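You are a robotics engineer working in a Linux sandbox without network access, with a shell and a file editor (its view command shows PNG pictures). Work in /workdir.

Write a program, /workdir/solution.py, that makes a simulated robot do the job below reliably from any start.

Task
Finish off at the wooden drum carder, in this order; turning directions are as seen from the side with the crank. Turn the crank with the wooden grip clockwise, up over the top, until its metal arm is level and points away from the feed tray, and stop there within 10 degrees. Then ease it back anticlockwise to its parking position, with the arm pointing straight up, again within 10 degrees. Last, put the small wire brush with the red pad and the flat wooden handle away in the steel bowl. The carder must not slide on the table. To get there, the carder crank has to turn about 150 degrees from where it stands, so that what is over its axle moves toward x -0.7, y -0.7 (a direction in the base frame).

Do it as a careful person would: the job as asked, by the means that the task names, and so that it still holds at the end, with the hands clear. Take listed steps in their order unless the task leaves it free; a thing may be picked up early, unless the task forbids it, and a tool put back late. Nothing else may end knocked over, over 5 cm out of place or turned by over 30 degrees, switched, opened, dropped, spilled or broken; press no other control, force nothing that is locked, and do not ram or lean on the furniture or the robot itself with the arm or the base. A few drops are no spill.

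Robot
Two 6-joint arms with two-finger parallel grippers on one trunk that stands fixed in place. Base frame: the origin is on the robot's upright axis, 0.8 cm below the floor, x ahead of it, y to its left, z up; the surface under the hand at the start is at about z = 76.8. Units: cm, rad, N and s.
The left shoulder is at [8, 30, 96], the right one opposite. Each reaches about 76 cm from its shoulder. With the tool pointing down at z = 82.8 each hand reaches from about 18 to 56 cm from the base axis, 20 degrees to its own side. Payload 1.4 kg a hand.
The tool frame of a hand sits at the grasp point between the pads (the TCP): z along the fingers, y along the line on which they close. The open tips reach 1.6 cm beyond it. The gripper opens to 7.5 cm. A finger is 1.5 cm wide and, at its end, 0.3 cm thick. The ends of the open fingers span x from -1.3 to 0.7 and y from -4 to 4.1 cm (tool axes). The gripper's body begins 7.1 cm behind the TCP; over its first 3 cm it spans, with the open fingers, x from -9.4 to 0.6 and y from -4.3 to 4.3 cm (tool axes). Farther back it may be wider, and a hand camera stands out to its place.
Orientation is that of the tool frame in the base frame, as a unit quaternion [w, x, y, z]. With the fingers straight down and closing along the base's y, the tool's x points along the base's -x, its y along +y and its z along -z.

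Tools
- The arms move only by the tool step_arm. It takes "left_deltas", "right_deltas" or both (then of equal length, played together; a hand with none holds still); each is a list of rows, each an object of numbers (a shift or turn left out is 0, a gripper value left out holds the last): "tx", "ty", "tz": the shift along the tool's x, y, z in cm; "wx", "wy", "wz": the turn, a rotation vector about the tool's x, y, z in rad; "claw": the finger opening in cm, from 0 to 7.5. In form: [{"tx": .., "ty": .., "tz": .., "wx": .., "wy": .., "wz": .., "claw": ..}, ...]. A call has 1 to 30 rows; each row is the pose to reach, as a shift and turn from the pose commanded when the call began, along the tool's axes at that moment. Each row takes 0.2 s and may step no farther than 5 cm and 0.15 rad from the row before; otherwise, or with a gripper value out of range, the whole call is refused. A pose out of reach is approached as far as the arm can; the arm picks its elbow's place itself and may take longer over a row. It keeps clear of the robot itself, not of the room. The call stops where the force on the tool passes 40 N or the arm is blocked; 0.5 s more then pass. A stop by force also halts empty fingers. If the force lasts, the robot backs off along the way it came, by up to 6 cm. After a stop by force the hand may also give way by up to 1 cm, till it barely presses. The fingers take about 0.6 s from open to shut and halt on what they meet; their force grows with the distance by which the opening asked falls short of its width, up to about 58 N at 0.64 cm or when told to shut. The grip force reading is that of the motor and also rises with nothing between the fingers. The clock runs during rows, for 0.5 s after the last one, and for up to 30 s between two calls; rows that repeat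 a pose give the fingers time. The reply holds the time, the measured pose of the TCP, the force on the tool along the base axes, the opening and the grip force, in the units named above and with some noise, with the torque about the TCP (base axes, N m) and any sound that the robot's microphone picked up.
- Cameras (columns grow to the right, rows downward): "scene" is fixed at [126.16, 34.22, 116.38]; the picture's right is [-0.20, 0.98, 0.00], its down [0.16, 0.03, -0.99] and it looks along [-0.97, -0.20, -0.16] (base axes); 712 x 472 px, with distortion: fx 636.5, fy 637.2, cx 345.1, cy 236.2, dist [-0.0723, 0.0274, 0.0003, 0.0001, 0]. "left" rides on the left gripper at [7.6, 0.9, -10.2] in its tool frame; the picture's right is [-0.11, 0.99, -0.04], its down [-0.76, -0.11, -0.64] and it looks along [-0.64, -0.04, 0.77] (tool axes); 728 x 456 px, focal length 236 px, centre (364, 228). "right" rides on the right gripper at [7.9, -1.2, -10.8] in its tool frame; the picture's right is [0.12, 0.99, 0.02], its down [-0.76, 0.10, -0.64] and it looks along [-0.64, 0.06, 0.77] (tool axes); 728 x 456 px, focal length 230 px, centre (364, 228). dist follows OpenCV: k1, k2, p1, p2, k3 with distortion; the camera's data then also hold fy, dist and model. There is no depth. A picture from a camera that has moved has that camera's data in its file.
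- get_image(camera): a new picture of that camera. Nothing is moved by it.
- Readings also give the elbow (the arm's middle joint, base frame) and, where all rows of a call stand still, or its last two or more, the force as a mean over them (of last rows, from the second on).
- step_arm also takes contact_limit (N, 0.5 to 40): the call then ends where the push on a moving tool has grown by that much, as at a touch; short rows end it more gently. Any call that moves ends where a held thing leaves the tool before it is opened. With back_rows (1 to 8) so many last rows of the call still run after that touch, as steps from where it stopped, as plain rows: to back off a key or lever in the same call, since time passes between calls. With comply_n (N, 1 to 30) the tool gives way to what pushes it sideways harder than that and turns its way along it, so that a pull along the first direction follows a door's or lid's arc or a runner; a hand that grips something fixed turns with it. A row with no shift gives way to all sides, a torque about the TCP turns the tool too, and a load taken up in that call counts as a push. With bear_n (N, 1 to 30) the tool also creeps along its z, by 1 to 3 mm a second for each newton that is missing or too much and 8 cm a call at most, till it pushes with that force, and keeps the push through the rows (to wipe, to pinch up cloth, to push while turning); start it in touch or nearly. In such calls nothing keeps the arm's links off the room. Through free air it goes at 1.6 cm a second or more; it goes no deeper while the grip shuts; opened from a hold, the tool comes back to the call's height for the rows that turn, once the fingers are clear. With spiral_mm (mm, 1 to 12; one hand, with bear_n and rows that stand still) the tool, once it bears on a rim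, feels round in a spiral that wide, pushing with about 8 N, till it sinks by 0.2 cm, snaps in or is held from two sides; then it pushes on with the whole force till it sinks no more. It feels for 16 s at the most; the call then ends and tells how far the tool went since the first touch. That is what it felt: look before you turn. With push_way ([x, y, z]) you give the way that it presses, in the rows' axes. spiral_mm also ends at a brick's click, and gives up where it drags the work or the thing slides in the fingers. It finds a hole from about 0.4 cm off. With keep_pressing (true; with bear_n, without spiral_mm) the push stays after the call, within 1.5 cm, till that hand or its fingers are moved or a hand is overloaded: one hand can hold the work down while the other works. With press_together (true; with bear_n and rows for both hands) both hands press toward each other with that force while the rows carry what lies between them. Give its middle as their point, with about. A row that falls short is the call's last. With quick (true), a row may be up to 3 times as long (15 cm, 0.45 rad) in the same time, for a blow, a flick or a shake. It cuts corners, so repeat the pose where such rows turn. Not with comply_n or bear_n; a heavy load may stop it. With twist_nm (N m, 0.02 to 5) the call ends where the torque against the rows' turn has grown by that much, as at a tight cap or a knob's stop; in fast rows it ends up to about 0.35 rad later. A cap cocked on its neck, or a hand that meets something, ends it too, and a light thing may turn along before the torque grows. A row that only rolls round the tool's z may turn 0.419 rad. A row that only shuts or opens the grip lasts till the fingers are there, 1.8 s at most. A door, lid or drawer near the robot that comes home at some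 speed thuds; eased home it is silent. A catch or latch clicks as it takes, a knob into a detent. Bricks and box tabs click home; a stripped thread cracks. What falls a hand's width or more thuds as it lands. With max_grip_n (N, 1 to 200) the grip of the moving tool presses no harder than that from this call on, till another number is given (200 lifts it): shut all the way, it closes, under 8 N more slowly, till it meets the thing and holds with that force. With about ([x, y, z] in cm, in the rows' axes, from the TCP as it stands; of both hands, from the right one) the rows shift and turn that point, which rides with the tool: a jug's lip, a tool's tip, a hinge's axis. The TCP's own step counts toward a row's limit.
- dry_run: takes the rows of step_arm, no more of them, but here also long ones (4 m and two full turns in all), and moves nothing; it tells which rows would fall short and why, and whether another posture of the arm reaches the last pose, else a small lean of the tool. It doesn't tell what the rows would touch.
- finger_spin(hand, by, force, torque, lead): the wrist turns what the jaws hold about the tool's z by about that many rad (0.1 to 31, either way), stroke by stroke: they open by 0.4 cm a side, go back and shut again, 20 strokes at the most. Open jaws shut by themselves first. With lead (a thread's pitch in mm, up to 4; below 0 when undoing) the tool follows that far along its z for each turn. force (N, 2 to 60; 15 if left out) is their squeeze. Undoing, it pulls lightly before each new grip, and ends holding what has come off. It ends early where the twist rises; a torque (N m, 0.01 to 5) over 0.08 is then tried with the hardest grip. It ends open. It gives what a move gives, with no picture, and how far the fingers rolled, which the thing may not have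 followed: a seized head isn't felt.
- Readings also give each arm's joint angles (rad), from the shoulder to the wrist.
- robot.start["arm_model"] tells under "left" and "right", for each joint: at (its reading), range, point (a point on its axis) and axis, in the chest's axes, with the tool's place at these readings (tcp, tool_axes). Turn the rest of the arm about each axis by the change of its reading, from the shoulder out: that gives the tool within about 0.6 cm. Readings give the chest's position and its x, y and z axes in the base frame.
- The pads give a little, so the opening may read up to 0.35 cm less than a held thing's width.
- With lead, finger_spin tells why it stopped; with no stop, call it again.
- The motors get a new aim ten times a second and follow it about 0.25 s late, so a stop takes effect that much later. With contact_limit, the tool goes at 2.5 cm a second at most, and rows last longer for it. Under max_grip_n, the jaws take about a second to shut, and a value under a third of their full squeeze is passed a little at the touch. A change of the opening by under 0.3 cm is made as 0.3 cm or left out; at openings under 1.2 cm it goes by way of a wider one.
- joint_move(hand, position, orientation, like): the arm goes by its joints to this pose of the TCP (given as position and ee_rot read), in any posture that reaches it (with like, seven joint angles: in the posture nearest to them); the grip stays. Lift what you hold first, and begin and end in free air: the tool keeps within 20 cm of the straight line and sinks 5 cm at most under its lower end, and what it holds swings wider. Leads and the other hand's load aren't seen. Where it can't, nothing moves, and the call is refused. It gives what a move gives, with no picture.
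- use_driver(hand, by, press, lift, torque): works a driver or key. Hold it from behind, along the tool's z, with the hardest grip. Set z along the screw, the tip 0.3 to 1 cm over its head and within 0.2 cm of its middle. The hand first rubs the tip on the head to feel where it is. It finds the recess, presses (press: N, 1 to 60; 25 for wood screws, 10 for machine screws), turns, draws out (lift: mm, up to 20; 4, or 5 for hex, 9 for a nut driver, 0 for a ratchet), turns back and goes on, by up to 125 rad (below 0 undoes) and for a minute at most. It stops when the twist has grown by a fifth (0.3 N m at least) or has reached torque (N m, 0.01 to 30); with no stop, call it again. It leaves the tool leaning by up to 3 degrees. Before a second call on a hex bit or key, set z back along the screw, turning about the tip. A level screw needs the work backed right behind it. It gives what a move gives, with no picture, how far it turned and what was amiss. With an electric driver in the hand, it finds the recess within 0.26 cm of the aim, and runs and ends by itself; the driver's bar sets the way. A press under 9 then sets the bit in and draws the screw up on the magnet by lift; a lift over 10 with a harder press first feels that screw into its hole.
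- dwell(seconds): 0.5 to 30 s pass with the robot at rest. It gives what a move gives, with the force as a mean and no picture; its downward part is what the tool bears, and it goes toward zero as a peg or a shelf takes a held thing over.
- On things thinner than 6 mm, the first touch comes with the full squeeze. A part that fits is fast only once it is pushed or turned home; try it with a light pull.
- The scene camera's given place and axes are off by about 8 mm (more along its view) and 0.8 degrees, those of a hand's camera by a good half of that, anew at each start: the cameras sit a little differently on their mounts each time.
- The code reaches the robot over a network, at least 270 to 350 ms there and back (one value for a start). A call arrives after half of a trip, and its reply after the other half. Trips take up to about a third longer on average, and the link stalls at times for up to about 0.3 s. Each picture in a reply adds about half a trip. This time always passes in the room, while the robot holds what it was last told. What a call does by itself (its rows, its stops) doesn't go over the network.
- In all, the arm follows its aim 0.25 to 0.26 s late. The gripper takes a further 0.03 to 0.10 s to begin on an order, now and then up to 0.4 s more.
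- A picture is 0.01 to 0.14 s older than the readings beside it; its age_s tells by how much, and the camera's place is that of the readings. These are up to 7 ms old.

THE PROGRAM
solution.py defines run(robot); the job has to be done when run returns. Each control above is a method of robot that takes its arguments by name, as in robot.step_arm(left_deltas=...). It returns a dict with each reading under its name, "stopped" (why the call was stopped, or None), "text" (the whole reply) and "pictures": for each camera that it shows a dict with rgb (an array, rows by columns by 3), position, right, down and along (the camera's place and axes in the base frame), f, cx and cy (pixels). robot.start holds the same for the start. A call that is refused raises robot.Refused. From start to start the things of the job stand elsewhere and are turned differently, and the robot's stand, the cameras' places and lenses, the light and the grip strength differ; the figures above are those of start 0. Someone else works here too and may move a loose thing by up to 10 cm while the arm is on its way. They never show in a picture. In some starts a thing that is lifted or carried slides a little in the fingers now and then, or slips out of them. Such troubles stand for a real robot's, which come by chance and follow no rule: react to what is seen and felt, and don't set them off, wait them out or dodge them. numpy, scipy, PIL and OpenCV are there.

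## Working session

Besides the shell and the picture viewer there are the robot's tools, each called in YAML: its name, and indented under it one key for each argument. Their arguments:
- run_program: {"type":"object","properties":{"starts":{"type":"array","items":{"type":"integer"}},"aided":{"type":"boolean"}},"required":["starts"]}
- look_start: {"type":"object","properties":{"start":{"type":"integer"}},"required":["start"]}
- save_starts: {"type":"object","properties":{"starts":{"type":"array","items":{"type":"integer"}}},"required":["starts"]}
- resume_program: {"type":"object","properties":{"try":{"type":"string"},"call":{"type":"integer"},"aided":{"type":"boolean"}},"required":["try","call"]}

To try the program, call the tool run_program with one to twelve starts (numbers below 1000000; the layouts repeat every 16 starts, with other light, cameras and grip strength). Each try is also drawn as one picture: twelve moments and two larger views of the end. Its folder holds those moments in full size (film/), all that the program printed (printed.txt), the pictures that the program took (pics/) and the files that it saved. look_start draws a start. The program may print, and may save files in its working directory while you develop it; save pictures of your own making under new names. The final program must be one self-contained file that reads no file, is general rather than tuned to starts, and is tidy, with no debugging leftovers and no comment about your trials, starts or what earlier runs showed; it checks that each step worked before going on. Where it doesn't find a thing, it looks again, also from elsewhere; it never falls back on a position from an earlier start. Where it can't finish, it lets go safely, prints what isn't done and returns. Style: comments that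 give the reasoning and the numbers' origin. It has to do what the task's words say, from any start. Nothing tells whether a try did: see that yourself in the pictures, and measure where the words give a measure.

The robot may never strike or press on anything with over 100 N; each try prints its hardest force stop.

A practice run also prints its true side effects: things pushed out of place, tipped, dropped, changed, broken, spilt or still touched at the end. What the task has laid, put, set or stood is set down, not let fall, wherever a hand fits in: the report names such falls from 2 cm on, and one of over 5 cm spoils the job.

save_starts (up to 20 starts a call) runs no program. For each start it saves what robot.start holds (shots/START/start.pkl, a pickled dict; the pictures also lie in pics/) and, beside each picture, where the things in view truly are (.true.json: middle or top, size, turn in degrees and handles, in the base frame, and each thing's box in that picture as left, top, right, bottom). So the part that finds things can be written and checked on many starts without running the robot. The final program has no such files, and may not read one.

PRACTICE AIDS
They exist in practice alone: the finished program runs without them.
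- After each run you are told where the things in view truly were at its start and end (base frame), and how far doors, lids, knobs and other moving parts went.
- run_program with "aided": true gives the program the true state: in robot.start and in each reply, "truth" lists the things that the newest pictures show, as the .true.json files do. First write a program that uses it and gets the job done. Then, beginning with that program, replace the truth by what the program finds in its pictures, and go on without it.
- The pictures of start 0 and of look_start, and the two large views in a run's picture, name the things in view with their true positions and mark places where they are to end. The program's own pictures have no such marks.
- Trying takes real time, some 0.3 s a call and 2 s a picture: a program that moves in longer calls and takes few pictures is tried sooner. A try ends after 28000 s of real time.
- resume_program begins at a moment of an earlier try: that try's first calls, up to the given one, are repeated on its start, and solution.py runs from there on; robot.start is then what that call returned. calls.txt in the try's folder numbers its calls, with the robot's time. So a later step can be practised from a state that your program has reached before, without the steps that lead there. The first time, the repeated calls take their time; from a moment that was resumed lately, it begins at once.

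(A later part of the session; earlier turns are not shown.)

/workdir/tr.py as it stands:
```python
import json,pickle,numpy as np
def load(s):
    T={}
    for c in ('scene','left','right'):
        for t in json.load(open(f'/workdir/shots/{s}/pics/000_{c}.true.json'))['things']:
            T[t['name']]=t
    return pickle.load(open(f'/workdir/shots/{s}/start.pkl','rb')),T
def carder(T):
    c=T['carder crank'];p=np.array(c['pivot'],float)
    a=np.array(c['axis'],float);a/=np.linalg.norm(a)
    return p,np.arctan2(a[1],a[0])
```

```bash
cd /workdir; for s in 1 2; do echo; grep . runs/005_start$s/printed.txt | grep -v '^turn\|^crank'; done
```

```text
carder [ 1.3 -1.3  0.6] [0.5 0.  0. ] [-0.    0.04 -0.19 -2.68  1.81 -1.34]
bowl #7 [53.9  9.2 75.9] [33.5 -0.2 -0.7] 0.67 TRUE [52.2, 9.0, 80.9] -143.0 0
brush #8 [35.8 -4.7 76.6] [-137.3    0.2    0.4] 0.98 TRUE [34.2, -4.7, 77.5] -138.0 0
plan 0.64 [-2.6  0.   1.7] [180.  -8. 180.] [57.2 12.4 82.6] [-135.   32.    0.]
brush near #9 [35.  -4.4 76. ] [-137.3   -1.1    0.1] 0.7 TRUE [34.2, -4.7, 77.5] -138.0 0
brush near #10 [34.5 -4.6 75.5] [-137.2    0.1   -0. ] 0.75 TRUE [34.2, -4.7, 77.5] -138.0 0
down 1.5 [ 0.22 -0.09  1.61] [-3.1  5.1  0.3]
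down 1.0 [ 0.27 -0.16  1.18] [-1.7  2.2  1.9]
down 0.5 [ 0.34 -0.26  0.78] [-0.6  2.   1.4]
down 0.0 [ 0.38 -0.32  0.62] [-1.1  0.5  4.8]
down -0.5 [ 0.38 -0.32  0.62] [-0.9  0.4  5.9]
down -1.0 [ 0.39 -0.34  0.62] [ 2.7 -3.5  8. ]
down -1.5 [ 0.41 -0.28  0.56] [-0.2  1.   7.6]
down -2.0 [ 0.46 -0.3   0.57] [-0.9  0.9  9.9]
brush shut 2.32 [ 0.5  -0.47  0.74] TRUE [34.4, -5.0, 77.5] -139.0 0
brush held #11 [35.5 -4.8 94.4] [-138.1   -0.4    0.1] 0.2 [-0.6  0.1  0.8] [ -0.7  -0.4 -22.7] 2.32 TRUE [34.4, -4.9, 95.8] -139.0 23
bowl over #12 [60.8  0.3 75.3] [-103.9    1.    -1.2] 0.15 TRUE [52.2, 9.0, 80.9] -143.0 0
brush held #13 [60.3 15.5 93.1] [-130.7    0.4    0.3] 0.15 [-3.7 -0.2 -2.5] [  5.8 -34.5 -12.9] 2.32 TRUE [55.8, 10.9, 95.5] -131.0 37
Traceback (most recent call last):
  File "solution.py", line 722, in run
    try: _run(Rec(robot))
         ~~~~^^^^^^^^^^^^
  File "solution.py", line 674, in run
    arm.move(arm.raised(place@grasp,h),1.5)
    ~~~~~~~~^^^^^^^^^^^^^^^^^^^^^^^^^^^^^^^
  File "solution.py", line 368, in move
    raise Trouble(f"the {self.side} hand does not reach {goal[:3, 3].round()}")
<run_path>.Trouble: the left hand does not reach [65.  4. 89.]

carder [-0.5 -0.2 -0.1] [-0.7  0.   0. ] [0.   0.23 0.18 1.68 1.18 4.99]
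bowl #7 [60.3 14.4 75.1] [-16.   -0.1   0.1] 0.75 TRUE [60.6, 14.6, 80.6] -155.0 0
brush #8 [42.5  1.3 75.5] [-119.7    0.     0.1] 0.92 TRUE [43.0, 1.4, 77.3] -119.0 0
plan 2.16 [-2.8 -0.2  1.7] [180.   0. 172.] [61.5 18.7 82.1] [-105.   32.   10.]
brush near #9 [42.4  1.3 75.1] [-119.6   -0.5   -0.3] 0.71 TRUE [43.0, 1.4, 77.3] -119.0 0
brush near #10 [42.3  1.3 75.3] [-119.7   -1.    -0.2] 0.88 TRUE [43.0, 1.4, 77.3] -119.0 0
down 1.5 [-0.04  0.01  1.48] [-2.1  1.9  1.3]
down 1.0 [-0.1   0.07  1.05] [0.2 0.6 1.2]
down 0.5 [-0.06  0.03  0.81] [-2.   1.5  2.9]
down 0.0 [-0.09  0.06  0.72] [-2.   0.8  5.1]
down -0.5 [-0.09 -0.    0.68] [-7.2  5.9  8.2]
down -1.0 [-0.06  0.03  0.68] [-5.6  3.7  9.5]
down -1.5 [-0.04  0.03  0.69] [-6.3  3.6 11.6]
down -2.0 [-0.04  0.1   0.57] [-8.9  5.2 13.4]
brush shut 2.31 [ 0.09 -0.07  0.79] TRUE [42.8, 1.4, 77.6] -120.0 8
brush held #11 [42.4  1.  94.4] [-120.6   -0.7    0.3] 0.17 [ 0.  -0.4  0.4] [ -1.    1.2 -22.2] 2.31 TRUE [42.7, 1.6, 96.0] -121.0 30
bowl over #12 [59.9 14.9 75.2] [59.9 -0.   0. ] 0.19 TRUE [60.6, 14.6, 80.6] -155.0 0
brush held #13 [61.7 19.6 93.2] [-109.4    0.9    0.4] 0.15 [-1.1 -0.4 -0.5] [  1.4 -32.1 -19.6] 2.31 TRUE [61.2, 17.4, 94.7] -97.0 44
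bowl over #14 [59.4 15.1 75.5] [-36.4  -0.2  -0.3] 0.19 TRUE [60.6, 14.6, 80.6] -155.0 0
brush held #15 [61.5 19.5 87.3] [-106.1    3.2    0.8] 0.09 [-0.9  0.2  0.3] [  4.3 -28.9 -14.5] 2.31 TRUE [61.1, 17.9, 88.4] -101.0 41
brush bowl down 2.0 [-0.09 -0.11  1.89] [0.  0.  0.3] TRUE [60.4, 18.2, 86.2] -104.0 38 TRUE [60.6, 14.6, 80.6] -155.0 0
brush bowl down 1.5 [ 0.05 -0.17  1.68] [ 1.2 -1.8  0.8] TRUE [60.5, 18.2, 86.0] -104.0 38 TRUE [60.6, 14.6, 80.6] -155.0 0
brush bowl down 1.0 [-0.09  0.01  0.98] [ 1.9 -0.4  2. ] TRUE [60.4, 18.3, 85.3] -104.0 38 TRUE [60.6, 14.6, 80.6] -155.0 0
brush bowl down 0.5 [0.02 0.04 0.66] [-5.8  2.3  0.1] TRUE [60.5, 18.4, 85.0] -104.0 38 TRUE [60.6, 14.6, 80.6] -155.0 0
brush bowl down 0.0 [0.11 0.02 0.46] [ 0.3 -0.8  2.9] TRUE [60.6, 18.4, 84.9] -104.0 38 TRUE [60.6, 14.6, 80.6] -155.0 0
brush bowl down -0.5 [ 0.38 -0.08  0.25] [2.3 0.2 1.8] TRUE [60.9, 18.3, 84.6] -103.0 39 TRUE [60.6, 14.6, 80.6] -155.0 0
brush bowl down -1.0 [ 0.45 -0.02 -0.07] [-0.2 -0.4  2.4] TRUE [61.0, 18.5, 84.3] -103.0 39 TRUE [60.6, 14.6, 80.6] -155.0 0
brush bowl open TRUE [61.6, 19.1, 83.7] -103.0 36 TRUE [60.5, 14.6, 80.6] -155.0 0
brush bowl up TRUE [61.6, 19.1, 83.7] -103.0 36 TRUE [60.5, 14.6, 80.6] -155.0 0
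Traceback (most recent call last):
  File "solution.py", line 722, in run
    try: _run(Rec(robot))
         ~~~~^^^^^^^^^^^^
  File "solution.py", line 684, in run
    arm.move(facing(carder,(10,34,30),66*DEG),claw=7.5)
    ~~~~~~~~^^^^^^^^^^^^^^^^^^^^^^^^^^^^^^^^^^^^^^^^^^^
  File "solution.py", line 368, in move
    raise Trouble(f"the {self.side} hand does not reach {goal[:3, 3].round()}")
<run_path>.Trouble: the left hand does not reach [ 52.  18. 106.]
```

```bash
cd /workdir && ls && wc -l src/*.py ex4.py harness.py dev.py && cat src/a_head.py src/b_vision.py
```

```text
ba.py
dev.py
ex1.py
ex2.py
ex3.py
ex4.py
harness.py
kin.py
mont.py
mot.py
ortho.py
pics
runs
sheet.py
shots
solution.py
src
start0
summ.py
t1.py
t2.py
t3.py
t4.py
t5.py
t6.py
t7.py
t8.py
tr.py
v
   65 src/a_head.py
  204 src/b_vision.py
  122 src/c_arm.py
   41 src/d_room.py
  155 src/e_crank.py
   53 src/f_brush.py
   47 ex4.py
   38 harness.py
   29 dev.py
  754 total
"""Finish off at the drum carder: turn the crank level, park it upright, put the brush in the bowl.

Lengths are in cm, angles in rad unless a name says otherwise.
"""
import itertools

import cv2
import numpy as np
from scipy.optimize import least_squares
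from scipy.spatial.transform import Rotation

DEG = np.pi / 180
UP = np.array([0.0, 0.0, 1.0])


class Trouble(Exception):
    """A step cannot be finished; the message says why."""


# ---------------------------------------------------------------- poses (4 x 4 matrices)

def pose(shift=(0, 0, 0), turn=(0, 0, 0)):
    """The pose with this shift and rotation vector; arrays of them give an array of poses."""
    shift, turn = np.broadcast_arrays(np.asarray(shift, float), np.asarray(turn, float))
    result = np.zeros(shift.shape[:-1] + (4, 4))
    result[..., :3, :3] = Rotation.from_rotvec(turn.copy()).as_matrix()
    result[..., :3, 3] = shift
    result[..., 3, 3] = 1
    return result


def carry(frame, points):
    """Points given in a frame (or in each of several), expressed in that frame's parent."""
    return np.asarray(points, float) @ np.swapaxes(frame[..., :3, :3], -1, -2) + frame[..., None, :3, 3]


def unit(vectors):
    return vectors / (np.linalg.norm(vectors, axis=-1, keepdims=True) + 1e-9)


def inv(frame):
    return np.linalg.inv(frame)


def turn_of(frame):
    return Rotation.from_matrix(frame[..., :3, :3]).as_rotvec()


def yaw_of(frame):
    return np.arctan2(frame[1, 0], frame[0, 0])


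def levelled(frame):
    return pose(frame[:3, 3], yaw_of(frame) * UP)


def apart(a, b):
    return np.linalg.norm(a[:3, 3] - b[:3, 3])


def pointing(place, yaw, dip):
    """A tool pose: fingers toward yaw, dipped under the level, closing sideways, camera beneath."""
    return pose(place, yaw * UP) @ pose(turn=(0, 90 * DEG + dip, 0))


# ---------------------------------------------------------------- outlines of the things

# How the colour changes on stepping into an outline: weights of the change in log red, green and
# blue, and of the size of that change whichever way it goes. A difference of logs is the same
# under any brightness and colour cast.
WOOD = (1, 0, -1, 0)
NOT_WOOD = (-1, 0, 1, 0)
PALE_WOOD = (0.8, 0.7, -1.3, 0.15)
RED = (1.5, -1.5, 0, 0)
BRIGHT = (0.2, 0.3, 0.3, 0.1)
DARK = (-0.3, -0.3, -0.2, 0.1)


class Outline:
    """Points on a thing's edges in its own frame: joined from parts as edges() makes them."""

    def __init__(self, *parts):
        self.points, self.along, self.inward, self.colour, self.bulge = map(np.concatenate, zip(*parts))

    def moved(self, frame):
        axes = frame[:3, :3].T
        return Outline((carry(frame, self.points), self.along @ axes, self.inward @ axes, self.colour, self.bulge))


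def edges(corners, colour, plane, spacing, bulge=0.0):
    """Samples of a line through corners in a plane's x and y, with the inside to its left.

    A rounded edge is given by its centre line: from any side it shows bulge farther out.
    """
    points, along = [], []
    corners = np.c_[corners, np.zeros(len(corners))]
    for a, b in zip(corners, corners[1:]):
        length = np.linalg.norm(b - a)
        count = max(1, round(length / spacing))
        points += [a + (b - a) * (k + 0.5) / count for k in range(count)]
        along += [(b - a) / length] * count
    axes = plane[:3, :3].T
    return (carry(plane, points), along @ axes, np.cross(UP, along) @ axes,
            np.tile(colour, (len(points), 1)), np.full((len(points), 1), bulge))


def rectangle(x0, x1, y0, y1):
    return [(x0, y0), (x1, y0), (x1, y1), (x0, y1), (x0, y0)]


def arc(x, y, radius, pieces, start=0, end=360):
    angles = np.linspace(start, end, pieces + 1) * DEG
    return np.c_[x + radius * np.cos(angles), y + radius * np.sin(angles)]


def upright(y):
    return pose((0, y, 0), (90 * DEG, 0, 0))


def flat(z):
    return pose((0, 0, z))


AXLE_HEIGHT = 13.5
CRANK_RADIUS = 8.5
CARDER = Outline(
    edges([(-11.3, 15.6), (-14.9, 6.2), (-14.9, 0.6), (43.1, 0.6), (43.1, 10.8)], WOOD, upright(0), 1.2),
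    edges(rectangle(7.75, 16.75, 8.9, 11.05), NOT_WOOD, upright(0.1), 0.9),
    edges(rectangle(7.75, 16.75, 2.15, 4.3), NOT_WOOD, upright(0.1), 0.9),
    edges(rectangle(21.35, 30.1, 5.85, 9.05), NOT_WOOD, upright(0), 0.9),
    edges(arc(0, AXLE_HEIGHT, 10.25, 14, 40, 145), WOOD, upright(-2.9), 2))
CRANK = Outline(
    edges(arc(0, 0, 1.25, 10, 150, 390), NOT_WOOD, upright(2.4), 2),
    edges([(0.65, 1), (0.65, 6.5)], NOT_WOOD, upright(1.9), 0.5, bulge=0.3),
    edges([(-0.65, 6.5), (-0.65, 1)], NOT_WOOD, upright(1.9), 0.5, bulge=0.3),
    edges(arc(0, CRANK_RADIUS, 0.65, 10), NOT_WOOD, upright(11.75), 2))
RIM_RADIUS = 9.8
RIM_HEIGHT = 9.4
BOWL = Outline(edges(arc(0, 0, RIM_RADIUS, 60), BRIGHT, flat(RIM_HEIGHT), 2),
               edges(arc(0, 0, 9.35, 60), DARK, flat(9.15), 2))
BRUSH_BACK = edges([(3.3, 0.7), (-10.25, 0.7), (-10.25, -0.7), (3.3, -0.7), (3.3, -2.1), (10.25, -2.1),
                    (10.25, 2.1), (3.3, 2.1), (3.3, 0.7)], PALE_WOOD, flat(0.6), 0.7, bulge=0.6)
BRUSH = Outline(BRUSH_BACK, edges(rectangle(3.2, 10.45, -2.3, 2.3), RED, flat(1.4), 0.6))


# ---------------------------------------------------------------- finding outlines in a picture

class View:
    """A hand camera's picture, where it was taken, and which pixels the gripper leaves free."""

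    def __init__(self, picture, camera):
        self.camera = camera
        self.focal = picture["f"]
        self.centre = np.array([picture["cx"], picture["cy"]]) - 0.5
        # The added 15 of 255 keeps the grain of dark parts from passing for colour.
        self.log = np.log(np.asarray(picture["rgb"], np.float32) + 15)
        self.free = np.ones(self.log.shape[:2], np.float32)

    def project(self, points):
        local = (points - self.camera[:3, 3]) @ self.camera[:3, :3]
        return local[..., :2] / np.maximum(local[..., 2:], 0.5) * self.focal + self.centre

    def hide(self, corners, margin_px):
        """Leave out what a convex body with these corners covers."""
        hull = cv2.convexHull(self.project(corners).astype(np.int32))
        cv2.fillConvexPoly(self.free, hull, 0)
        cv2.polylines(self.free, [hull], True, 0, 2 * margin_px)

    @staticmethod
    def sample(image, pixels):
        grid = pixels.reshape(-1, pixels.shape[-2], 2).astype(np.float32)
        return cv2.remap(image, grid, None, cv2.INTER_LINEAR).reshape(pixels.shape[:-1] + (-1,))

    def lay(self, outline, frames):
        """The pixels of an outline's points and the unit normals toward its inside."""
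        points, axes = carry(frames, outline.points), np.swapaxes(frames[..., :3, :3], -1, -2)
        along = outline.along @ axes
        across = unit(np.cross(along, points - self.camera[:3, 3]))
        across *= np.sign(np.sum(across * (outline.inward @ axes), -1, keepdims=True))
        points = points - outline.bulge * across
        pixels, ahead, within = (self.project(points + 0.1 * way) for way in (0, along, across))
        normals = unit((ahead - pixels)[..., ::-1] * (1, -1))
        return pixels, normals * np.sign(np.sum(normals * (within - pixels), -1, keepdims=True))

    def contrast(self, image, outline, pixels, step):
        """How much the colour changes the expected way across these pixels, and which are seen."""
        change = self.sample(image, pixels + step) - self.sample(image, pixels - step)
        seen = (self.sample(self.free, pixels + step) * self.sample(self.free, pixels - step))[..., 0] > 0.99
        size = np.linalg.norm(change, axis=-1)
        return seen * (np.sum(change * outline.colour[:, :3], -1) + size * outline.colour[:, 3]), seen

    def match(self, outline, frames, slack_px):
        """A score under 1 for each pose; each point's vote saturates, so no glint can carry it."""
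        image = cv2.GaussianBlur(self.log, (0, 0), slack_px / 2)
        scores = []
        for batch in np.array_split(frames, len(frames) // 2000 + 1):
            pixels, normals = self.lay(outline, batch)
            contrast, _ = self.contrast(image, outline, pixels, normals * slack_px)
            scores.append(np.mean(contrast / (np.abs(contrast) + 0.25), -1))
        return np.concatenate(scores)

    def snap(self, outline, frame, height, height_sd, tilt_sd):
        """Pull a pose onto the nearest edges, held loosely level and at the given height.

        Returns the pose and the share of the outline's points that end on an edge.
        """
        image = cv2.GaussianBlur(self.log, (0, 0), 0.8)
        nudges = 1e-3 * np.eye(6)
        for reach in (10, 10, 7, 7, 5, 4, 3, 3, 3):
            pixels, normals = self.lay(outline, frame)
            offsets = np.arange(-reach, reach + 0.1, 0.25)
            contrast, _ = self.contrast(image, outline, pixels + offsets[:, None, None] * normals, 1.2 * normals)
            best = np.argmax(contrast * (1 - 0.3 * (offsets[:, None] / reach) ** 2), 0)
            gap, strength = offsets[best], np.clip(contrast.max(0) / 0.2, 0, 1)
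            nudged, _ = self.lay(outline, frame @ pose(nudges[:, :3], nudges[:, 3:]))
            slope = np.sum((nudged - pixels) * normals, -1).T / 1e-3
            up = frame[2, :3]
            hold = np.array([[*up / height_sd, 0, 0, 0], [0, 0, 0, 0, -1 / tilt_sd, 0], [0, 0, 0, 1 / tilt_sd, 0, 0]])
            owed = np.array([(height - frame[2, 3]) / height_sd, -up[0] / tilt_sd, -up[1] / tilt_sd])
            step = np.zeros(6)
            for _ in range(4):
                # Neighbouring points err together, so each counts as if it were 2 px unsure.
                weight = strength / (1 + ((gap - slope @ step) / (reach / 4)) ** 2) / 4
                step = np.linalg.solve(slope.T * weight @ slope + hold.T @ hold + 0.05 * np.eye(6),
                                       slope.T * weight @ gap + hold.T @ owed)
            frame = frame @ pose(step[:3], step[3:])
        return frame, float(np.mean((strength > 0.4) & (np.abs(gap) < 1.5)))

    def find(self, outline, guess, spread, yaw_spread, height_sd, tilt_sd):
        """The best pose of a thing on the table within spread and yaw_spread of a guess."""
        random = np.random.default_rng(0)
        count = 12000 if spread > 6 else 3000
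        scale = np.array([spread, spread, 2 * height_sd, 1.5 * tilt_sd, 1.5 * tilt_sd, yaw_spread])

        def frames(tries):
            return pose(tries[:, :3]) @ guess @ pose(turn=tries[:, 5:] * UP) @ pose(turn=tries[:, 3:] * (1, 1, 0))

        # Scatter tries, then breed from the best with ever less jitter and ever less slack.
        tries = random.uniform(-1, 1, (count, 6)) * scale
        jitter = np.minimum(scale / 2, (1.5, 1.5, 1, 0.03, 0.03, 0.15 if yaw_spread > 1 else 0.06))
        for slack_px, shrink in ((6, 1), (5, 0.7), (4, 0.4)):
            best = tries[np.argsort(-self.match(outline, frames(tries), slack_px))[:100]]
            brood = np.repeat(best, 20, 0) + random.normal(size=(2000, 6)) * jitter * shrink
            tries = np.vstack([best, np.clip(brood, -scale, scale)])
        tries = tries[np.argsort(-self.match(outline, frames(tries), 3))]
        fits = []
        while len(tries) and len(fits) < 6:
            fits.append(self.snap(outline, frames(tries[:1])[0], guess[2, 3], height_sd, tilt_sd))
            tries = tries[np.linalg.norm((tries - tries[0]) * (1, 1, 1, 10, 10, 10), axis=1) > 2]
        return max(fits, key=lambda fit: fit[1])


def camera_pose(picture):
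    axes = np.column_stack([picture["right"], picture["down"], picture["along"]])
    return pose(picture["position"], Rotation.from_matrix(axes).as_rotvec())


def box(xs, ys, zs):
    return np.array(list(itertools.product(xs, ys, zs)), float)


def gripper_bodies(opening):
    """Corners of the two wedge-shaped fingers and of the body behind them, in the tool's frame."""
    half = opening / 2
    finger = np.vstack([box((-1.3, 0.7), (half, half + 0.3), [1.6]), box((-9.4, 0.6), (half, half + 2.4), [-6.5])])
    body = np.vstack([box((-9.4, 0.6), (-4.3, 4.3), [-6.3]), box((-9.4, 0), (-3.5, 3.5), [-11])])
    return finger, finger * (1, -1, 1), body
```

```bash
cd /workdir && cat src/c_arm.py src/d_room.py
```

```text
# ---------------------------------------------------------------- the arms

WIDE_OPEN = 7.5


class Arm:
    """One arm. Poses are meant as true ones: the joints' readings plus their measured offsets."""

    def __init__(self, robot, side):
        self.robot, self.side = robot, side
        model = robot.start["arm_model"][side]
        self.real = [k for k, axis in enumerate(model["axis"]) if any(axis)]
        self.home, self.points, self.axes, limits = (np.array(model[key], float)[self.real]
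                                                     for key in ("at", "point", "axis", "range"))
        self.low, self.high = limits.T
        # The elbow is straight near 0.25; the robot will not come within 0.1 of that.
        self.low[2] = 0.4
        self.chest = pose(robot.start["chest position"], turn_of(np.transpose(robot.start["chest axes"])))
        self.home_tool = pose(model["tcp"], turn_of(np.transpose(model["tool_axes"])))
        self.offsets = np.zeros(6)
        self.note(robot.start)
        self.command = self.joints
        self.mount = inv(self.read_tool) @ camera_pose(robot.start["pictures"][side])

    def note(self, reply):
        self.joints = np.array(reply[f"{self.side}_joint angles"])[self.real]
        turn = Rotation.from_quat(np.roll(reply[f"{self.side}_ee_rot"], -1)).as_rotvec()
        self.read_tool = pose(reply[f"{self.side}_position"], turn)
        self.opening = reply[f"{self.side}_grip_width"]
        self.force = np.array(reply[f"{self.side}_ft_force"])

    @property
    def tool(self):
        return self.forward(self.joints)

    def chain(self, angles):
        """The tool's pose, and a point on each joint's axis with that axis, at these angles."""
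        frame, points, axes = self.chest, [], []
        for k, (point, axis) in enumerate(zip(self.points, self.axes)):
            frame = frame @ pose(point, (angles[..., k, None] - self.home[k]) * axis) @ pose(-point)
            points.append(carry(frame, [point])[..., 0, :])
            axes.append(frame[..., :3, :3] @ axis)
        return frame @ self.home_tool, np.stack(points, -2), np.stack(axes, -2)

    def forward(self, joints):
        return self.chain(joints + self.offsets)[0]

    def solve(self, goals, spare=0.0):
        """Joint readings for each pose, and whether they reach it with spare to their ends."""
        goals = np.reshape(goals, (-1, 4, 4))
        joints = np.tile(self.home, (len(goals), 1))
        # Damped Newton steps; a turn is weighed by the 20 cm from the wrist to the fingers.
        for _ in range(30):
            tool, points, axes = self.chain(joints + self.offsets)
            miss = np.c_[goals[:, :3, 3] - tool[:, :3, 3], 20 * turn_of(goals @ inv(tool))]
            slope = np.concatenate([np.cross(axes, tool[:, None, :3, 3] - points), 20 * axes], -1)
            step = np.linalg.solve(slope @ np.swapaxes(slope, 1, 2) + 0.3 * np.eye(6), slope @ miss[..., None])[..., 0]
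            step *= 0.4 / np.maximum(np.abs(step).max(1, keepdims=True), 0.4)
            joints = np.clip(joints + step, self.low + spare, self.high - spare)
        return joints, np.linalg.norm(miss, axis=1) < 0.2

    def raised(self, tools, height):
        """Tool poses lifted and tipped as the shoulder alone would tip them: that costs no reach."""
        places = tools[..., :3, 3]
        out = (places - carry(self.chest, self.points[:1])[0]) * (1, 1, 0)
        tip = np.cross(out, UP) * height / np.maximum(np.sum(out ** 2, -1, keepdims=True), 45 ** 2)
        return pose(places + height * UP, tip) @ pose(-places) @ tools

    def play(self, path, claw=None):
        """Command these joint readings, a row each. Returns whether no call was stopped."""
        path = np.clip(path, self.low, self.high)
        for first in range(0, len(path), 30):
            part = path[first:first + 30]
            steps = inv(self.chain(self.command)[0]) @ self.chain(part)[0]
            rows = [dict(zip(("tx", "ty", "tz", "wx", "wy", "wz"), row))
                    for row in np.c_[steps[:, :3, 3], turn_of(steps)].tolist()]
            if claw is not None:
                rows = [{**row, "claw": float(claw)} for row in rows]
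            reply = self.robot.step_arm(**{f"{self.side}_deltas": rows})
            self.note(reply)
            self.command = part[-1]
            # A call that stops or falls short leaves the robot's own command where the arm is.
            if reply["stopped"] or "out of reach" in reply["text"]:
                self.command = self.joints
                return False
        return True

    def glide(self, joints, pace=3.0):
        """The rows from the present command to these joints, of at most pace cm and 0.1 rad."""
        tools = self.chain(np.linspace(self.command, joints, 11))[0]
        steps = inv(tools[:-1]) @ tools[1:]
        count = 10 * max(np.linalg.norm(steps[:, :3, 3], axis=1).max() / pace,
                         np.linalg.norm(turn_of(steps), axis=1).max() / min(0.1, pace / 20))
        return np.linspace(self.command, joints, int(count) + 2)[1:]

    def move(self, goal, pace=3.0, claw=None):
        joints, reached = self.solve(goal)
        if not reached[0] and apart(self.forward(joints[0]), goal) > 1:
            raise Trouble(f"the {self.side} hand does not reach {goal[:3, 3].round()}")
        return self.play(self.glide(joints[0], pace), claw)

    def settle(self, goal, within=0.25):
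        """Friction leaves the joints short of their command, so add what they still lack."""
        joints = self.solve(goal)[0][0]
        for _ in range(4):
            if apart(self.tool, goal) < within:
                break
            self.play(self.glide(self.command + np.clip(0.9 * (joints - self.joints), -0.04, 0.04)))

    def grip(self, opening):
        """Set the fingers; the rows that stand still outlast the gripper's longest delay."""
        self.play([self.command] * 4, opening)

    def look(self):
        picture = self.robot.get_image(camera=self.side)["pictures"][self.side]
        view = View(picture, self.tool @ inv(self.read_tool) @ camera_pose(picture))
        for body in gripper_bodies(self.opening):
            # The camera may sit 5 mm off its given place: 12 px at the fingers' distance.
            view.hide(carry(self.tool, body), 12)
        return view


# ---------------------------------------------------------------- keeping clear

BOWL_WALL = np.array([(0, 0.2), (4.4, 0.2), (6.2, 1.1), (7.7, 2.8), (8.7, 5.3), (9.3, 9.1), (9.8, 9.4)])


def box_distance(points, low, high):
    beyond = np.maximum(np.subtract(low, points), points - high)
    return np.linalg.norm(np.maximum(beyond, 0), axis=-1) + np.minimum(beyond.max(-1), 0)


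def bowl_distance(points, bowl):
    local = points - bowl[:3, 3]
    section = np.stack([np.linalg.norm(local[..., :2], axis=-1), local[..., 2]], -1)[..., None, :] - BOWL_WALL[:-1]
    sides = np.diff(BOWL_WALL, axis=0)
    share = np.clip(np.sum(section * sides, -1) / np.sum(sides ** 2, -1), 0, 1)
    return np.linalg.norm(section - share[..., None] * sides, axis=-1).min(-1)


def clearance(arm, joints, opening, carder, bowl):
    """For each set of joint readings, the least gap between the arm and what stands about."""
    half = opening / 2
    camera = arm.mount[:3, 3]
    finger = [(-0.3, half + 0.2, 0.8, 0.8), (-3.5, half + 0.6, -2.4, 1.2), (-0.5, half + 0.6, -2.4, 1.2),
              (-8, half + 1, -6.8, 1.6), (-0.8, half + 1, -6.8, 1.6)]
    balls = np.array(finger + [(x, -y, z, r) for x, y, z, r in finger]
                     + [(-4.4, 0, -10, 4.3), (-4.4, 0, -15, 4), (-9.5, 0, -16.6, 4.5), (*camera, 2.5)])
    tools, points, _ = arm.chain(joints + arm.offsets)
    forearm = np.linspace(points[:, 3], points[:, 2], 5, axis=1)
    centres = np.concatenate([carry(tools, balls[:, :3]), forearm], 1)
    radii = np.r_[balls[:, 3], [4.5] * 5]
    local = carry(inv(carder), centres)
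    over_table = np.where(radii < 1, np.inf, local[..., 2])
    gaps = [over_table, box_distance(local, (-15, -27, 0), (43, 0.5, 17)),
            box_distance(local, (-11, -25, 0), (11, -2, 25)),
            box_distance(local, (-1.5, 0, 20.5), (1.5, 12, 23.5)),
            box_distance(centres, (-10, -44, 78), (19, 44, 86))]
    if bowl is not None:
        gaps.append(bowl_distance(centres, bowl))
    return (np.min(gaps, 0) - radii).min(-1)
```

```bash
cd /workdir && cat src/e_crank.py src/f_brush.py ex4.py harness.py dev.py
```

```text
# ---------------------------------------------------------------- the carder and its crank

LEVEL = -90 * DEG
PARKED = 0.0
HOLD_OUT = 8.3
GRIP_WIDTHS = (1.8, 3.2)


def crank_frame(carder, angle):
    return carder @ pose((0, 0, AXLE_HEIGHT), np.multiply.outer(angle, (0, 1, 0)))


def facing(carder, place, dip, swing=0.0):
    """A tool pose at a place in the carder's frame, with the fingers toward its side board."""
    return carder @ pointing(place, swing - 90 * DEG, dip)


def grip_place(angle):
    return np.array([CRANK_RADIUS * np.sin(angle), HOLD_OUT, AXLE_HEIGHT + CRANK_RADIUS * np.cos(angle)])


def first_sight(arm, table_guess):
    """Look for the carder from high over the table's near edge, anywhere ahead within reach."""
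    for place, yaw, dip in (((34, 14, 108), -38, 45), ((36, 4, 106), -45, 42), ((36, 24, 108), -15, 42)):
        arm.move(pointing(place, yaw * DEG, dip * DEG))
        view = arm.look()
        fits = [view.find(CARDER, pose((62, y, table_guess), 45 * DEG * UP), 20, 30 * DEG, 4, 4 * DEG)
                for y in (-28, -2)]
        carder, share = max(fits, key=lambda fit: fit[1])
        if share > 0.6:
            return view, carder
    raise Trouble("the carder is not to be seen")


def calibrate(arm, sightings):
    """Fit the joints' offsets so that all sightings show one level carder; returns its pose."""
    marks = CARDER.points[::8]
    joints = np.array([reading for reading, _ in sightings])
    seen = unit(carry(np.array([relative for _, relative in sightings]), marks))
    first = levelled(arm.forward(joints[-1]) @ arm.mount @ sightings[-1][1])
    usual = np.r_[np.array([0.6, 0.8, 1.2, 4, 1.5, 2]) * DEG, [0.4 * DEG] * 3]

    def misfit(values):
        cameras = arm.chain(joints + values[:6])[0] @ arm.mount @ pose(turn=values[6:9])
        carder = first @ pose(values[9:12], values[12] * UP)
        return np.r_[np.ravel(unit(carry(inv(cameras) @ carder, marks)) - seen) / DEG, values[:9] / usual]

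    values = least_squares(misfit, np.zeros(13)).x
    arm.offsets, arm.mount = values[:6], arm.mount @ pose(turn=values[6:9])
    return first @ pose(values[9:12], values[12] * UP)


def find_carder(arm, table_guess):
    view, carder = first_sight(arm, table_guess)
    sightings = [(arm.joints, inv(view.camera) @ carder)]
    carder = calibrate(arm, sightings)
    for place, dip, swing in (((-6, 26, 30), 45, 15), ((10, 25, 27), 30, -10)):
        arm.move(facing(carder, place, dip * DEG, swing * DEG))
        view = arm.look()
        seen, share = view.find(CARDER, carder, 4, 5 * DEG, 2, 3 * DEG)
        if share > 0.55:
            sightings.append((arm.joints, inv(view.camera) @ seen))
            carder = calibrate(arm, sightings)
    if len(sightings) < 2:
        raise Trouble("the carder is not where it first seemed to be")
    return carder


def see_crank(arm, carder):
    """The carder's pose as seen from where the hand is, and the crank's angle on it."""
    view = arm.look()
    seen, share = view.find(CARDER, carder, 3, 4 * DEG, 1, 1.5 * DEG)
    angles = np.arange(-180, 180, 0.5) * DEG
    scores = view.match(CRANK, crank_frame(seen, angles), 2)
    DBG('crank',view,seen,share,angles[scores.argmax()]/DEG,scores.max())
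    if share < 0.4 or scores.max() < 0.3:
        return None
    axle = carry(seen, [(0, HOLD_OUT, AXLE_HEIGHT)])[0]
    return pose(axle, yaw_of(seen) * UP) @ pose((0, -HOLD_OUT, -AXLE_HEIGHT)), angles[scores.argmax()]


class Crank:
    """The crank while the hand holds its grip."""

    def __init__(self, arm, carder, angle):
        self.arm, self.carder, self.angle = arm, carder, angle
        self.hand = inv(carder) @ arm.tool
        self.track = [self.hand[:3, 3]]
        self.first_centre = self.centre = self.track[0] - CRANK_RADIUS * self.outward(angle)
        self.radius = CRANK_RADIUS

    @staticmethod
    def outward(angle):
        return np.stack([np.sin(angle), 0 * angle, np.cos(angle)], -1)

    def measure(self):
        self.track.append((inv(self.carder) @ self.arm.tool)[:3, 3])
        track = np.array(self.track)

        def misfit(values):
            off = np.linalg.norm((track - values[:3])[:, ::2], axis=1) - values[3]
            return np.r_[off / 0.15, (values[:3] - self.first_centre) / 0.3, (values[3] - CRANK_RADIUS) / 0.15]

        values = least_squares(misfit, np.r_[self.centre, self.radius]).x
        self.centre, self.radius = values[:3], values[3]
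        self.angle = np.arctan2(*(track[-1] - self.centre)[::2])

    def turn_to(self, goal):
        way, lead = np.sign(goal - self.angle), 0.5
        for _ in range(40):
            left = way * (goal - self.angle)
            if left < 1.5 * DEG:
                break
            sweep = min(25 * DEG, 0.5 * left)
            angles = self.angle + way * np.linspace(0, sweep, int(sweep / (3 * DEG)) + 3)[1:]
            places = self.centre + self.radius * self.outward(angles) + lead * self.outward(angles + way * 90 * DEG)
            self.arm.play(self.arm.solve(self.carder @ pose(places, turn_of(self.hand)))[0])
            self.measure()
            DBG('turn',self.angle/DEG,lead,self.centre,self.radius,self.track[-1],self.arm.force,self.arm.opening)
            if not GRIP_WIDTHS[0] < self.arm.opening < GRIP_WIDTHS[1]:
                return False
            lead += 0.8 * self.radius * way * (angles[-1] - self.angle)
            if lead > 9:
                raise Trouble("the crank does not give")
        self.arm.play(self.arm.glide(self.arm.joints, 0.5))
        self.arm.robot.dwell(seconds=1.5)
        self.measure()
        return abs(goal - self.angle) < 5 * DEG


def work_crank(arm, carder):
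    carder, angle = see_crank(arm, carder)
    for dip in np.array([30, 26, 22, 18, 14, 10]) * DEG:
        if arm.solve([facing(carder, grip_place(a), dip) for a in np.linspace(angle, LEVEL, 7)], 0.25)[1].all():
            break
    before = facing(carder, grip_place(angle), dip) @ pose((0.5, 0, -9))
    arm.move(before)
    carder, angle = see_crank(arm, carder)
    hold = facing(carder, grip_place(angle), dip) @ pose((0.5, 0, 0))
    arm.move(hold @ pose((0, 0, -6)), 1.5)
    arm.move(hold, 1)
    arm.settle(hold, 0.3)
    see_crank(arm, carder)
    arm.grip(0)
    carder, angle = see_crank(arm, carder)
    crank = Crank(arm, carder, angle)
    crank.turn_to(LEVEL)
    see_crank(arm, carder)
    crank.turn_to(PARKED)
    see_crank(arm, carder)
    arm.grip(WIDE_OPEN)
    arm.move(arm.tool @ pose((0, 0, -9)), 1.5)
    see_crank(arm, carder)


# ---------------------------------------------------------------- the brush and the bowl

HALF_OPEN = 5.5
HANDLE_WIDTH = 2.5
RESTING = pose((4.5, 0, 1.0), (0, 32 * DEG, 0)) @ pose((-10.75, 0, 0))


def grasps():
    """Ways to hold the handle by its edges, as tool poses in the brush's frame, each with a cost."""
    for (yaw, along), lean, cant in itertools.product(((0, -2.5), (0, -4), (np.pi, -0.5), (np.pi, -2.5)),
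                                                      (-16, -8, 0, 10, 20, 35), (0, -8, 8, -16, 16, -24, 24)):
        tips = pose((along, 0, 0.1), (cant * DEG, 0, 0)) @ pointing((0, 0, 0), yaw, (90 - lean) * DEG)
        yield tips @ pose((0.3, 0, -1.6)), (cant / 12) ** 2 + (lean / 30) ** 2 + 3 * bool(yaw)


def resting_places(bowl):
    for yaw, cant in itertools.product(range(0, 360, 15), (0, -10, 10, -20, 20, -30, 30)):
        yield pose(bowl[:3, 3], yaw * DEG * UP) @ RESTING @ pose((0, 0, 2 * abs(np.sin(cant * DEG))), (cant * DEG, 0, 0)), (cant / 15) ** 2


def strain(arm, tools, rise, opening, carder, bowl):
    """A cost for working at each tool pose and rise cm above it; infinite where that is unsafe."""
    cost = np.zeros(len(tools))
    for height in (0, rise):
        fit = np.isfinite(cost)
        if fit.any():
            joints, reached = arm.solve(arm.raised(tools[fit], height), 0.04)
            gap = clearance(arm, joints, opening, carder, bowl)
            spare = np.minimum(joints - arm.low, arm.high - joints).min(1)
            cost[fit] += np.where(reached & (gap > 0.8), np.maximum(2.5 - gap, 0) ** 2 + (np.maximum(0.25 - spare, 0) / 0.12) ** 2, np.inf)
    return cost


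def plan_placing(arm, brush, grasp, carder, bowl):
    places, costs = map(np.array, zip(*resting_places(bowl)))
    costs = costs + 0.4 * np.abs(turn_of(places @ inv(brush))[:, 2])
    costs = costs + strain(arm, places @ grasp, 11, HANDLE_WIDTH + 1, carder, bowl)
    return costs.min(), places[costs.argmin()]


def plan_picking(arm, brush, carder, bowl):
    holds, costs = map(np.array, zip(*grasps()))
    costs = costs + strain(arm, brush @ holds, 8, HALF_OPEN, carder, bowl)
    best = (np.inf, None, None)
    for k in np.argsort(costs):
        if costs[k] >= best[0]:
            break
        cost, place = plan_placing(arm, brush, holds[k], carder, bowl)
        if costs[k] + cost < best[0]:
            best = (costs[k] + cost, holds[k], place)
    return best


def run(robot):
    arm, right = Arm(robot, "left"), Arm(robot, "right")
    right.move(pointing((30, -30, 97), 0, 90 * DEG))
    right.move(pointing((26, -46, 102), -40 * DEG, 80 * DEG))
    arm.move(pointing((36, 30, 98), 0, 90 * DEG))
    carder = find_carder(arm, 76.3)
    DBG('carder',carder,arm.offsets/DEG)
    work_crank(arm, carder)
    for k in range(3):
        arm.move(facing(carder,(2,34,30),66*DEG))
        v=arm.look()
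        bowl,q=v.find(BOWL,carder@pose((12,22,0)),20,0,.6,1.5*DEG);DBG('bowl',v,bowl,q)
        brush,q=v.find(BRUSH,carder@pose((-6,22,0)),18,np.pi,.6,1.5*DEG);DBG('brush',v,brush,q);brush=levelled(brush)
        cost,grasp,place=plan_picking(arm,brush,carder,bowl);DBG('plan',cost,grasp,place)
        arm.move(arm.raised(brush@grasp,14))
        for h in (8,3):
            arm.move(arm.raised(brush@grasp,h),2,HALF_OPEN)
            v=arm.look();b,q=v.find(BRUSH,brush,4,.3,1,2*DEG);DBG('brush near',v,b,q)
            if q<.5: break
            brush=levelled(b)
        else: break
    goal=brush@grasp
    bias=arm.command-arm.joints
    for h in np.arange(1.5,-2.1,-.5):
        arm.play(arm.glide(arm.solve(pose(h*UP)@goal)[0][0]+bias,.6));DBG('down',h,arm.tool[:3,3]-goal[:3,3],arm.force)
    arm.play(arm.glide(arm.joints+bias,.6))
    arm.grip(0);DBG('brush shut',arm.opening,arm.tool[:3,3]-goal[:3,3])
    grasp=inv(brush)@arm.tool
    t=arm.tool
    arm.move(arm.raised(t,6),1.5);arm.move(arm.raised(t,19),2)
    v=arm.look();b,q=v.find(BRUSH,arm.tool@inv(grasp),1.5,.05,.7,5*DEG);DBG('brush held',v,b,q,inv(arm.tool@inv(grasp))@b,arm.opening)
    arm.move(arm.raised(place@grasp,11),2)
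    for h in (11,4):
        arm.move(arm.raised(place@grasp,h),1.5)
        v=arm.look();w,q=v.find(BOWL,bowl,12 if h>5 else 3,0,.6,2*DEG);DBG('bowl over',v,w,q)
        b,q=v.find(BRUSH,arm.tool@inv(grasp),1.5,.05,.7,5*DEG);DBG('brush held',v,b,q,inv(arm.tool@inv(grasp))@b,arm.opening)
        place=pose(w[:3,3]-bowl[:3,3])@place;bowl=w
    goal=place@grasp
    bias=arm.command-arm.joints
    for h in np.arange(2,-1.1,-.5):
        arm.play(arm.glide(arm.solve(pose(h*UP)@goal)[0][0]+bias,.6));DBG('brush bowl down',h,arm.tool[:3,3]-goal[:3,3],arm.force)
    arm.grip(4);DBG('brush bowl open')
    arm.move(arm.raised(goal,10),1.5);DBG('brush bowl up')
    arm.move(facing(carder,(10,34,30),66*DEG),claw=7.5)
    v=arm.look()
    bowl,q=v.find(BOWL,bowl,5,0,.6,1.5*DEG);DBG('bowl end',v,bowl,q)
    b,q=v.find(BRUSH.moved(RESTING),bowl,3,np.pi,1,6*DEG);DBG('brush end',v,b@RESTING,q)

import pickle,traceback
np.set_printoptions(suppress=True,precision=2,linewidth=220)
TRUTH={};LOG=[];VIEWS=[]
def true_carder(T):
    c=T['carder crank'];yaw=np.arctan2(c['axis'][1],c['axis'][0])
    return pose(c['pivot'],(yaw+np.pi/2)*UP)@pose((0,-1.7,-13.5))
def DBG(tag,*a):
    o=[]
    if a and isinstance(a[0],View):
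        VIEWS.append((tag,len(LOG)-1,a[0].camera,np.packbits(a[0].free>0),a[1:],dict(TRUTH)));o.append(f'#{len(VIEWS)-1}');a=a[1:]
    for x in a:
        if isinstance(x,np.ndarray) and x.shape==(4,4):
            if TRUTH and tag in('crank','carder'): x=inv(true_carder(TRUTH))@x
            o+=[x[:3,3].round(1),Rotation.from_matrix(x[:3,:3]).as_euler('ZYX',degrees=True).round(1)]
        else: o.append(round(float(x),2) if isinstance(x,(float,np.floating)) else x)
    if TRUTH and tag in('crank','turn'): o+=['TRUE',round(-40-TRUTH['carder crank']['now'],1)]
    for k,n in(('brush','wire flick brush'),('bowl','steel mixing bowl')):
        if TRUTH and k in tag: t=TRUTH[n];o+=['TRUE',t['centre'],t.get('yaw'),t.get('tilt')]
    print(tag,*o)
class Rec:
    def __init__(s,r):
        s.r=r;s.start=r.start;s.Refused=r.Refused;s.take(r.start)
    def take(s,r):
        t=r.get('truth')
        if t: TRUTH.update({x['name']:x for x in (t['things'] if isinstance(t,dict) else t)})
        if r.get('pictures'): LOG.append(r['pictures'])
        if r.get('stopped'): print('STOPPED',r['stopped'])
        for l in r['text'].split('\n'):
            if any(k in l for k in('reach','sound','heard','clear')): print('TEXT',l)
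        return r
    def __getattr__(s,n): return lambda **k:s.take(getattr(s.r,n)(**k))
_run=run
def run(robot):
    try: _run(Rec(robot))
    except Exception: print(traceback.format_exc())
    pickle.dump((LOG,VIEWS),open('log.pkl','wb'))
    print('\n'*3000)
import glob,pickle,time,json,sys
from tr import load
exec(''.join(open(f).read() for f in sorted(glob.glob('/workdir/src/*.py'))))
np.set_printoptions(suppress=True,precision=2,linewidth=200)
def true_carder(T):
    c=T['carder crank'];yaw=np.arctan2(c['axis'][1],c['axis'][0])
    return pose(c['pivot'],(yaw+np.pi/2)*UP)@pose((0,-1.9,-13.5))
def true_thing(t): return pose([*t['centre'][:2],t['foot_top_z'][0]],t['yaw']*DEG*UP)
def mkview(r,l,side='left'):
    p=r['pictures'][side];v=View(p,camera_pose(p));v.rgb=p['rgb']
    tool=pose(l[side+'_position'],Rotation.from_quat(l[side+'_ee_rot'],scalar_first=True).as_rotvec())
    for b in gripper_bodies(l[side+'_grip_width']): v.hide(carry(tool,b),10)
    return v
def draw(v,items,k=2,crop=None,label=''):
    im=cv2.resize((np.clip(np.exp(v.log)-15,0,255)*(.6+.4*v.free[...,None])+(1-v.free[...,None])*[0,0,50]).astype(np.uint8)[...,::-1],None,fx=k,fy=k,interpolation=cv2.INTER_CUBIC)
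    P=[]
    for (o,f),col in zip(items,[(0,255,0),(255,255,0),(255,0,255),(255,0,0)]):
        px=(v.project(carry(f,o.points))+.5)*k;P.append(px)
        for x,y in np.clip(px,-9999,9999): cv2.circle(im,(int(x),int(y)),1,col,-1)
    if crop:
        P=np.clip(np.vstack(P),0,im.shape[1::-1]);c=(P.min(0)+P.max(0))/2;s=max(((P.max(0)-P.min(0))+40)/crop)
        M=np.array([[-s,0,c[0]+s*crop[0]/2],[0,-s,c[1]+s*crop[1]/2]])
        im=cv2.warpAffine(im,M,crop,flags=cv2.WARP_INVERSE_MAP|cv2.INTER_LINEAR)
    else: im=im[::-1,::-1].copy()
    cv2.putText(im,label,(3,13),0,.45,(0,255,255));return im
def sheet(ims,cols,f='/workdir/v/a.png'):
    ims=list(ims)
    while len(ims)%cols: ims.append(ims[0]*0)
    cv2.imwrite(f,np.vstack([np.hstack(ims[i:i+cols]) for i in range(0,len(ims),cols)]))
```

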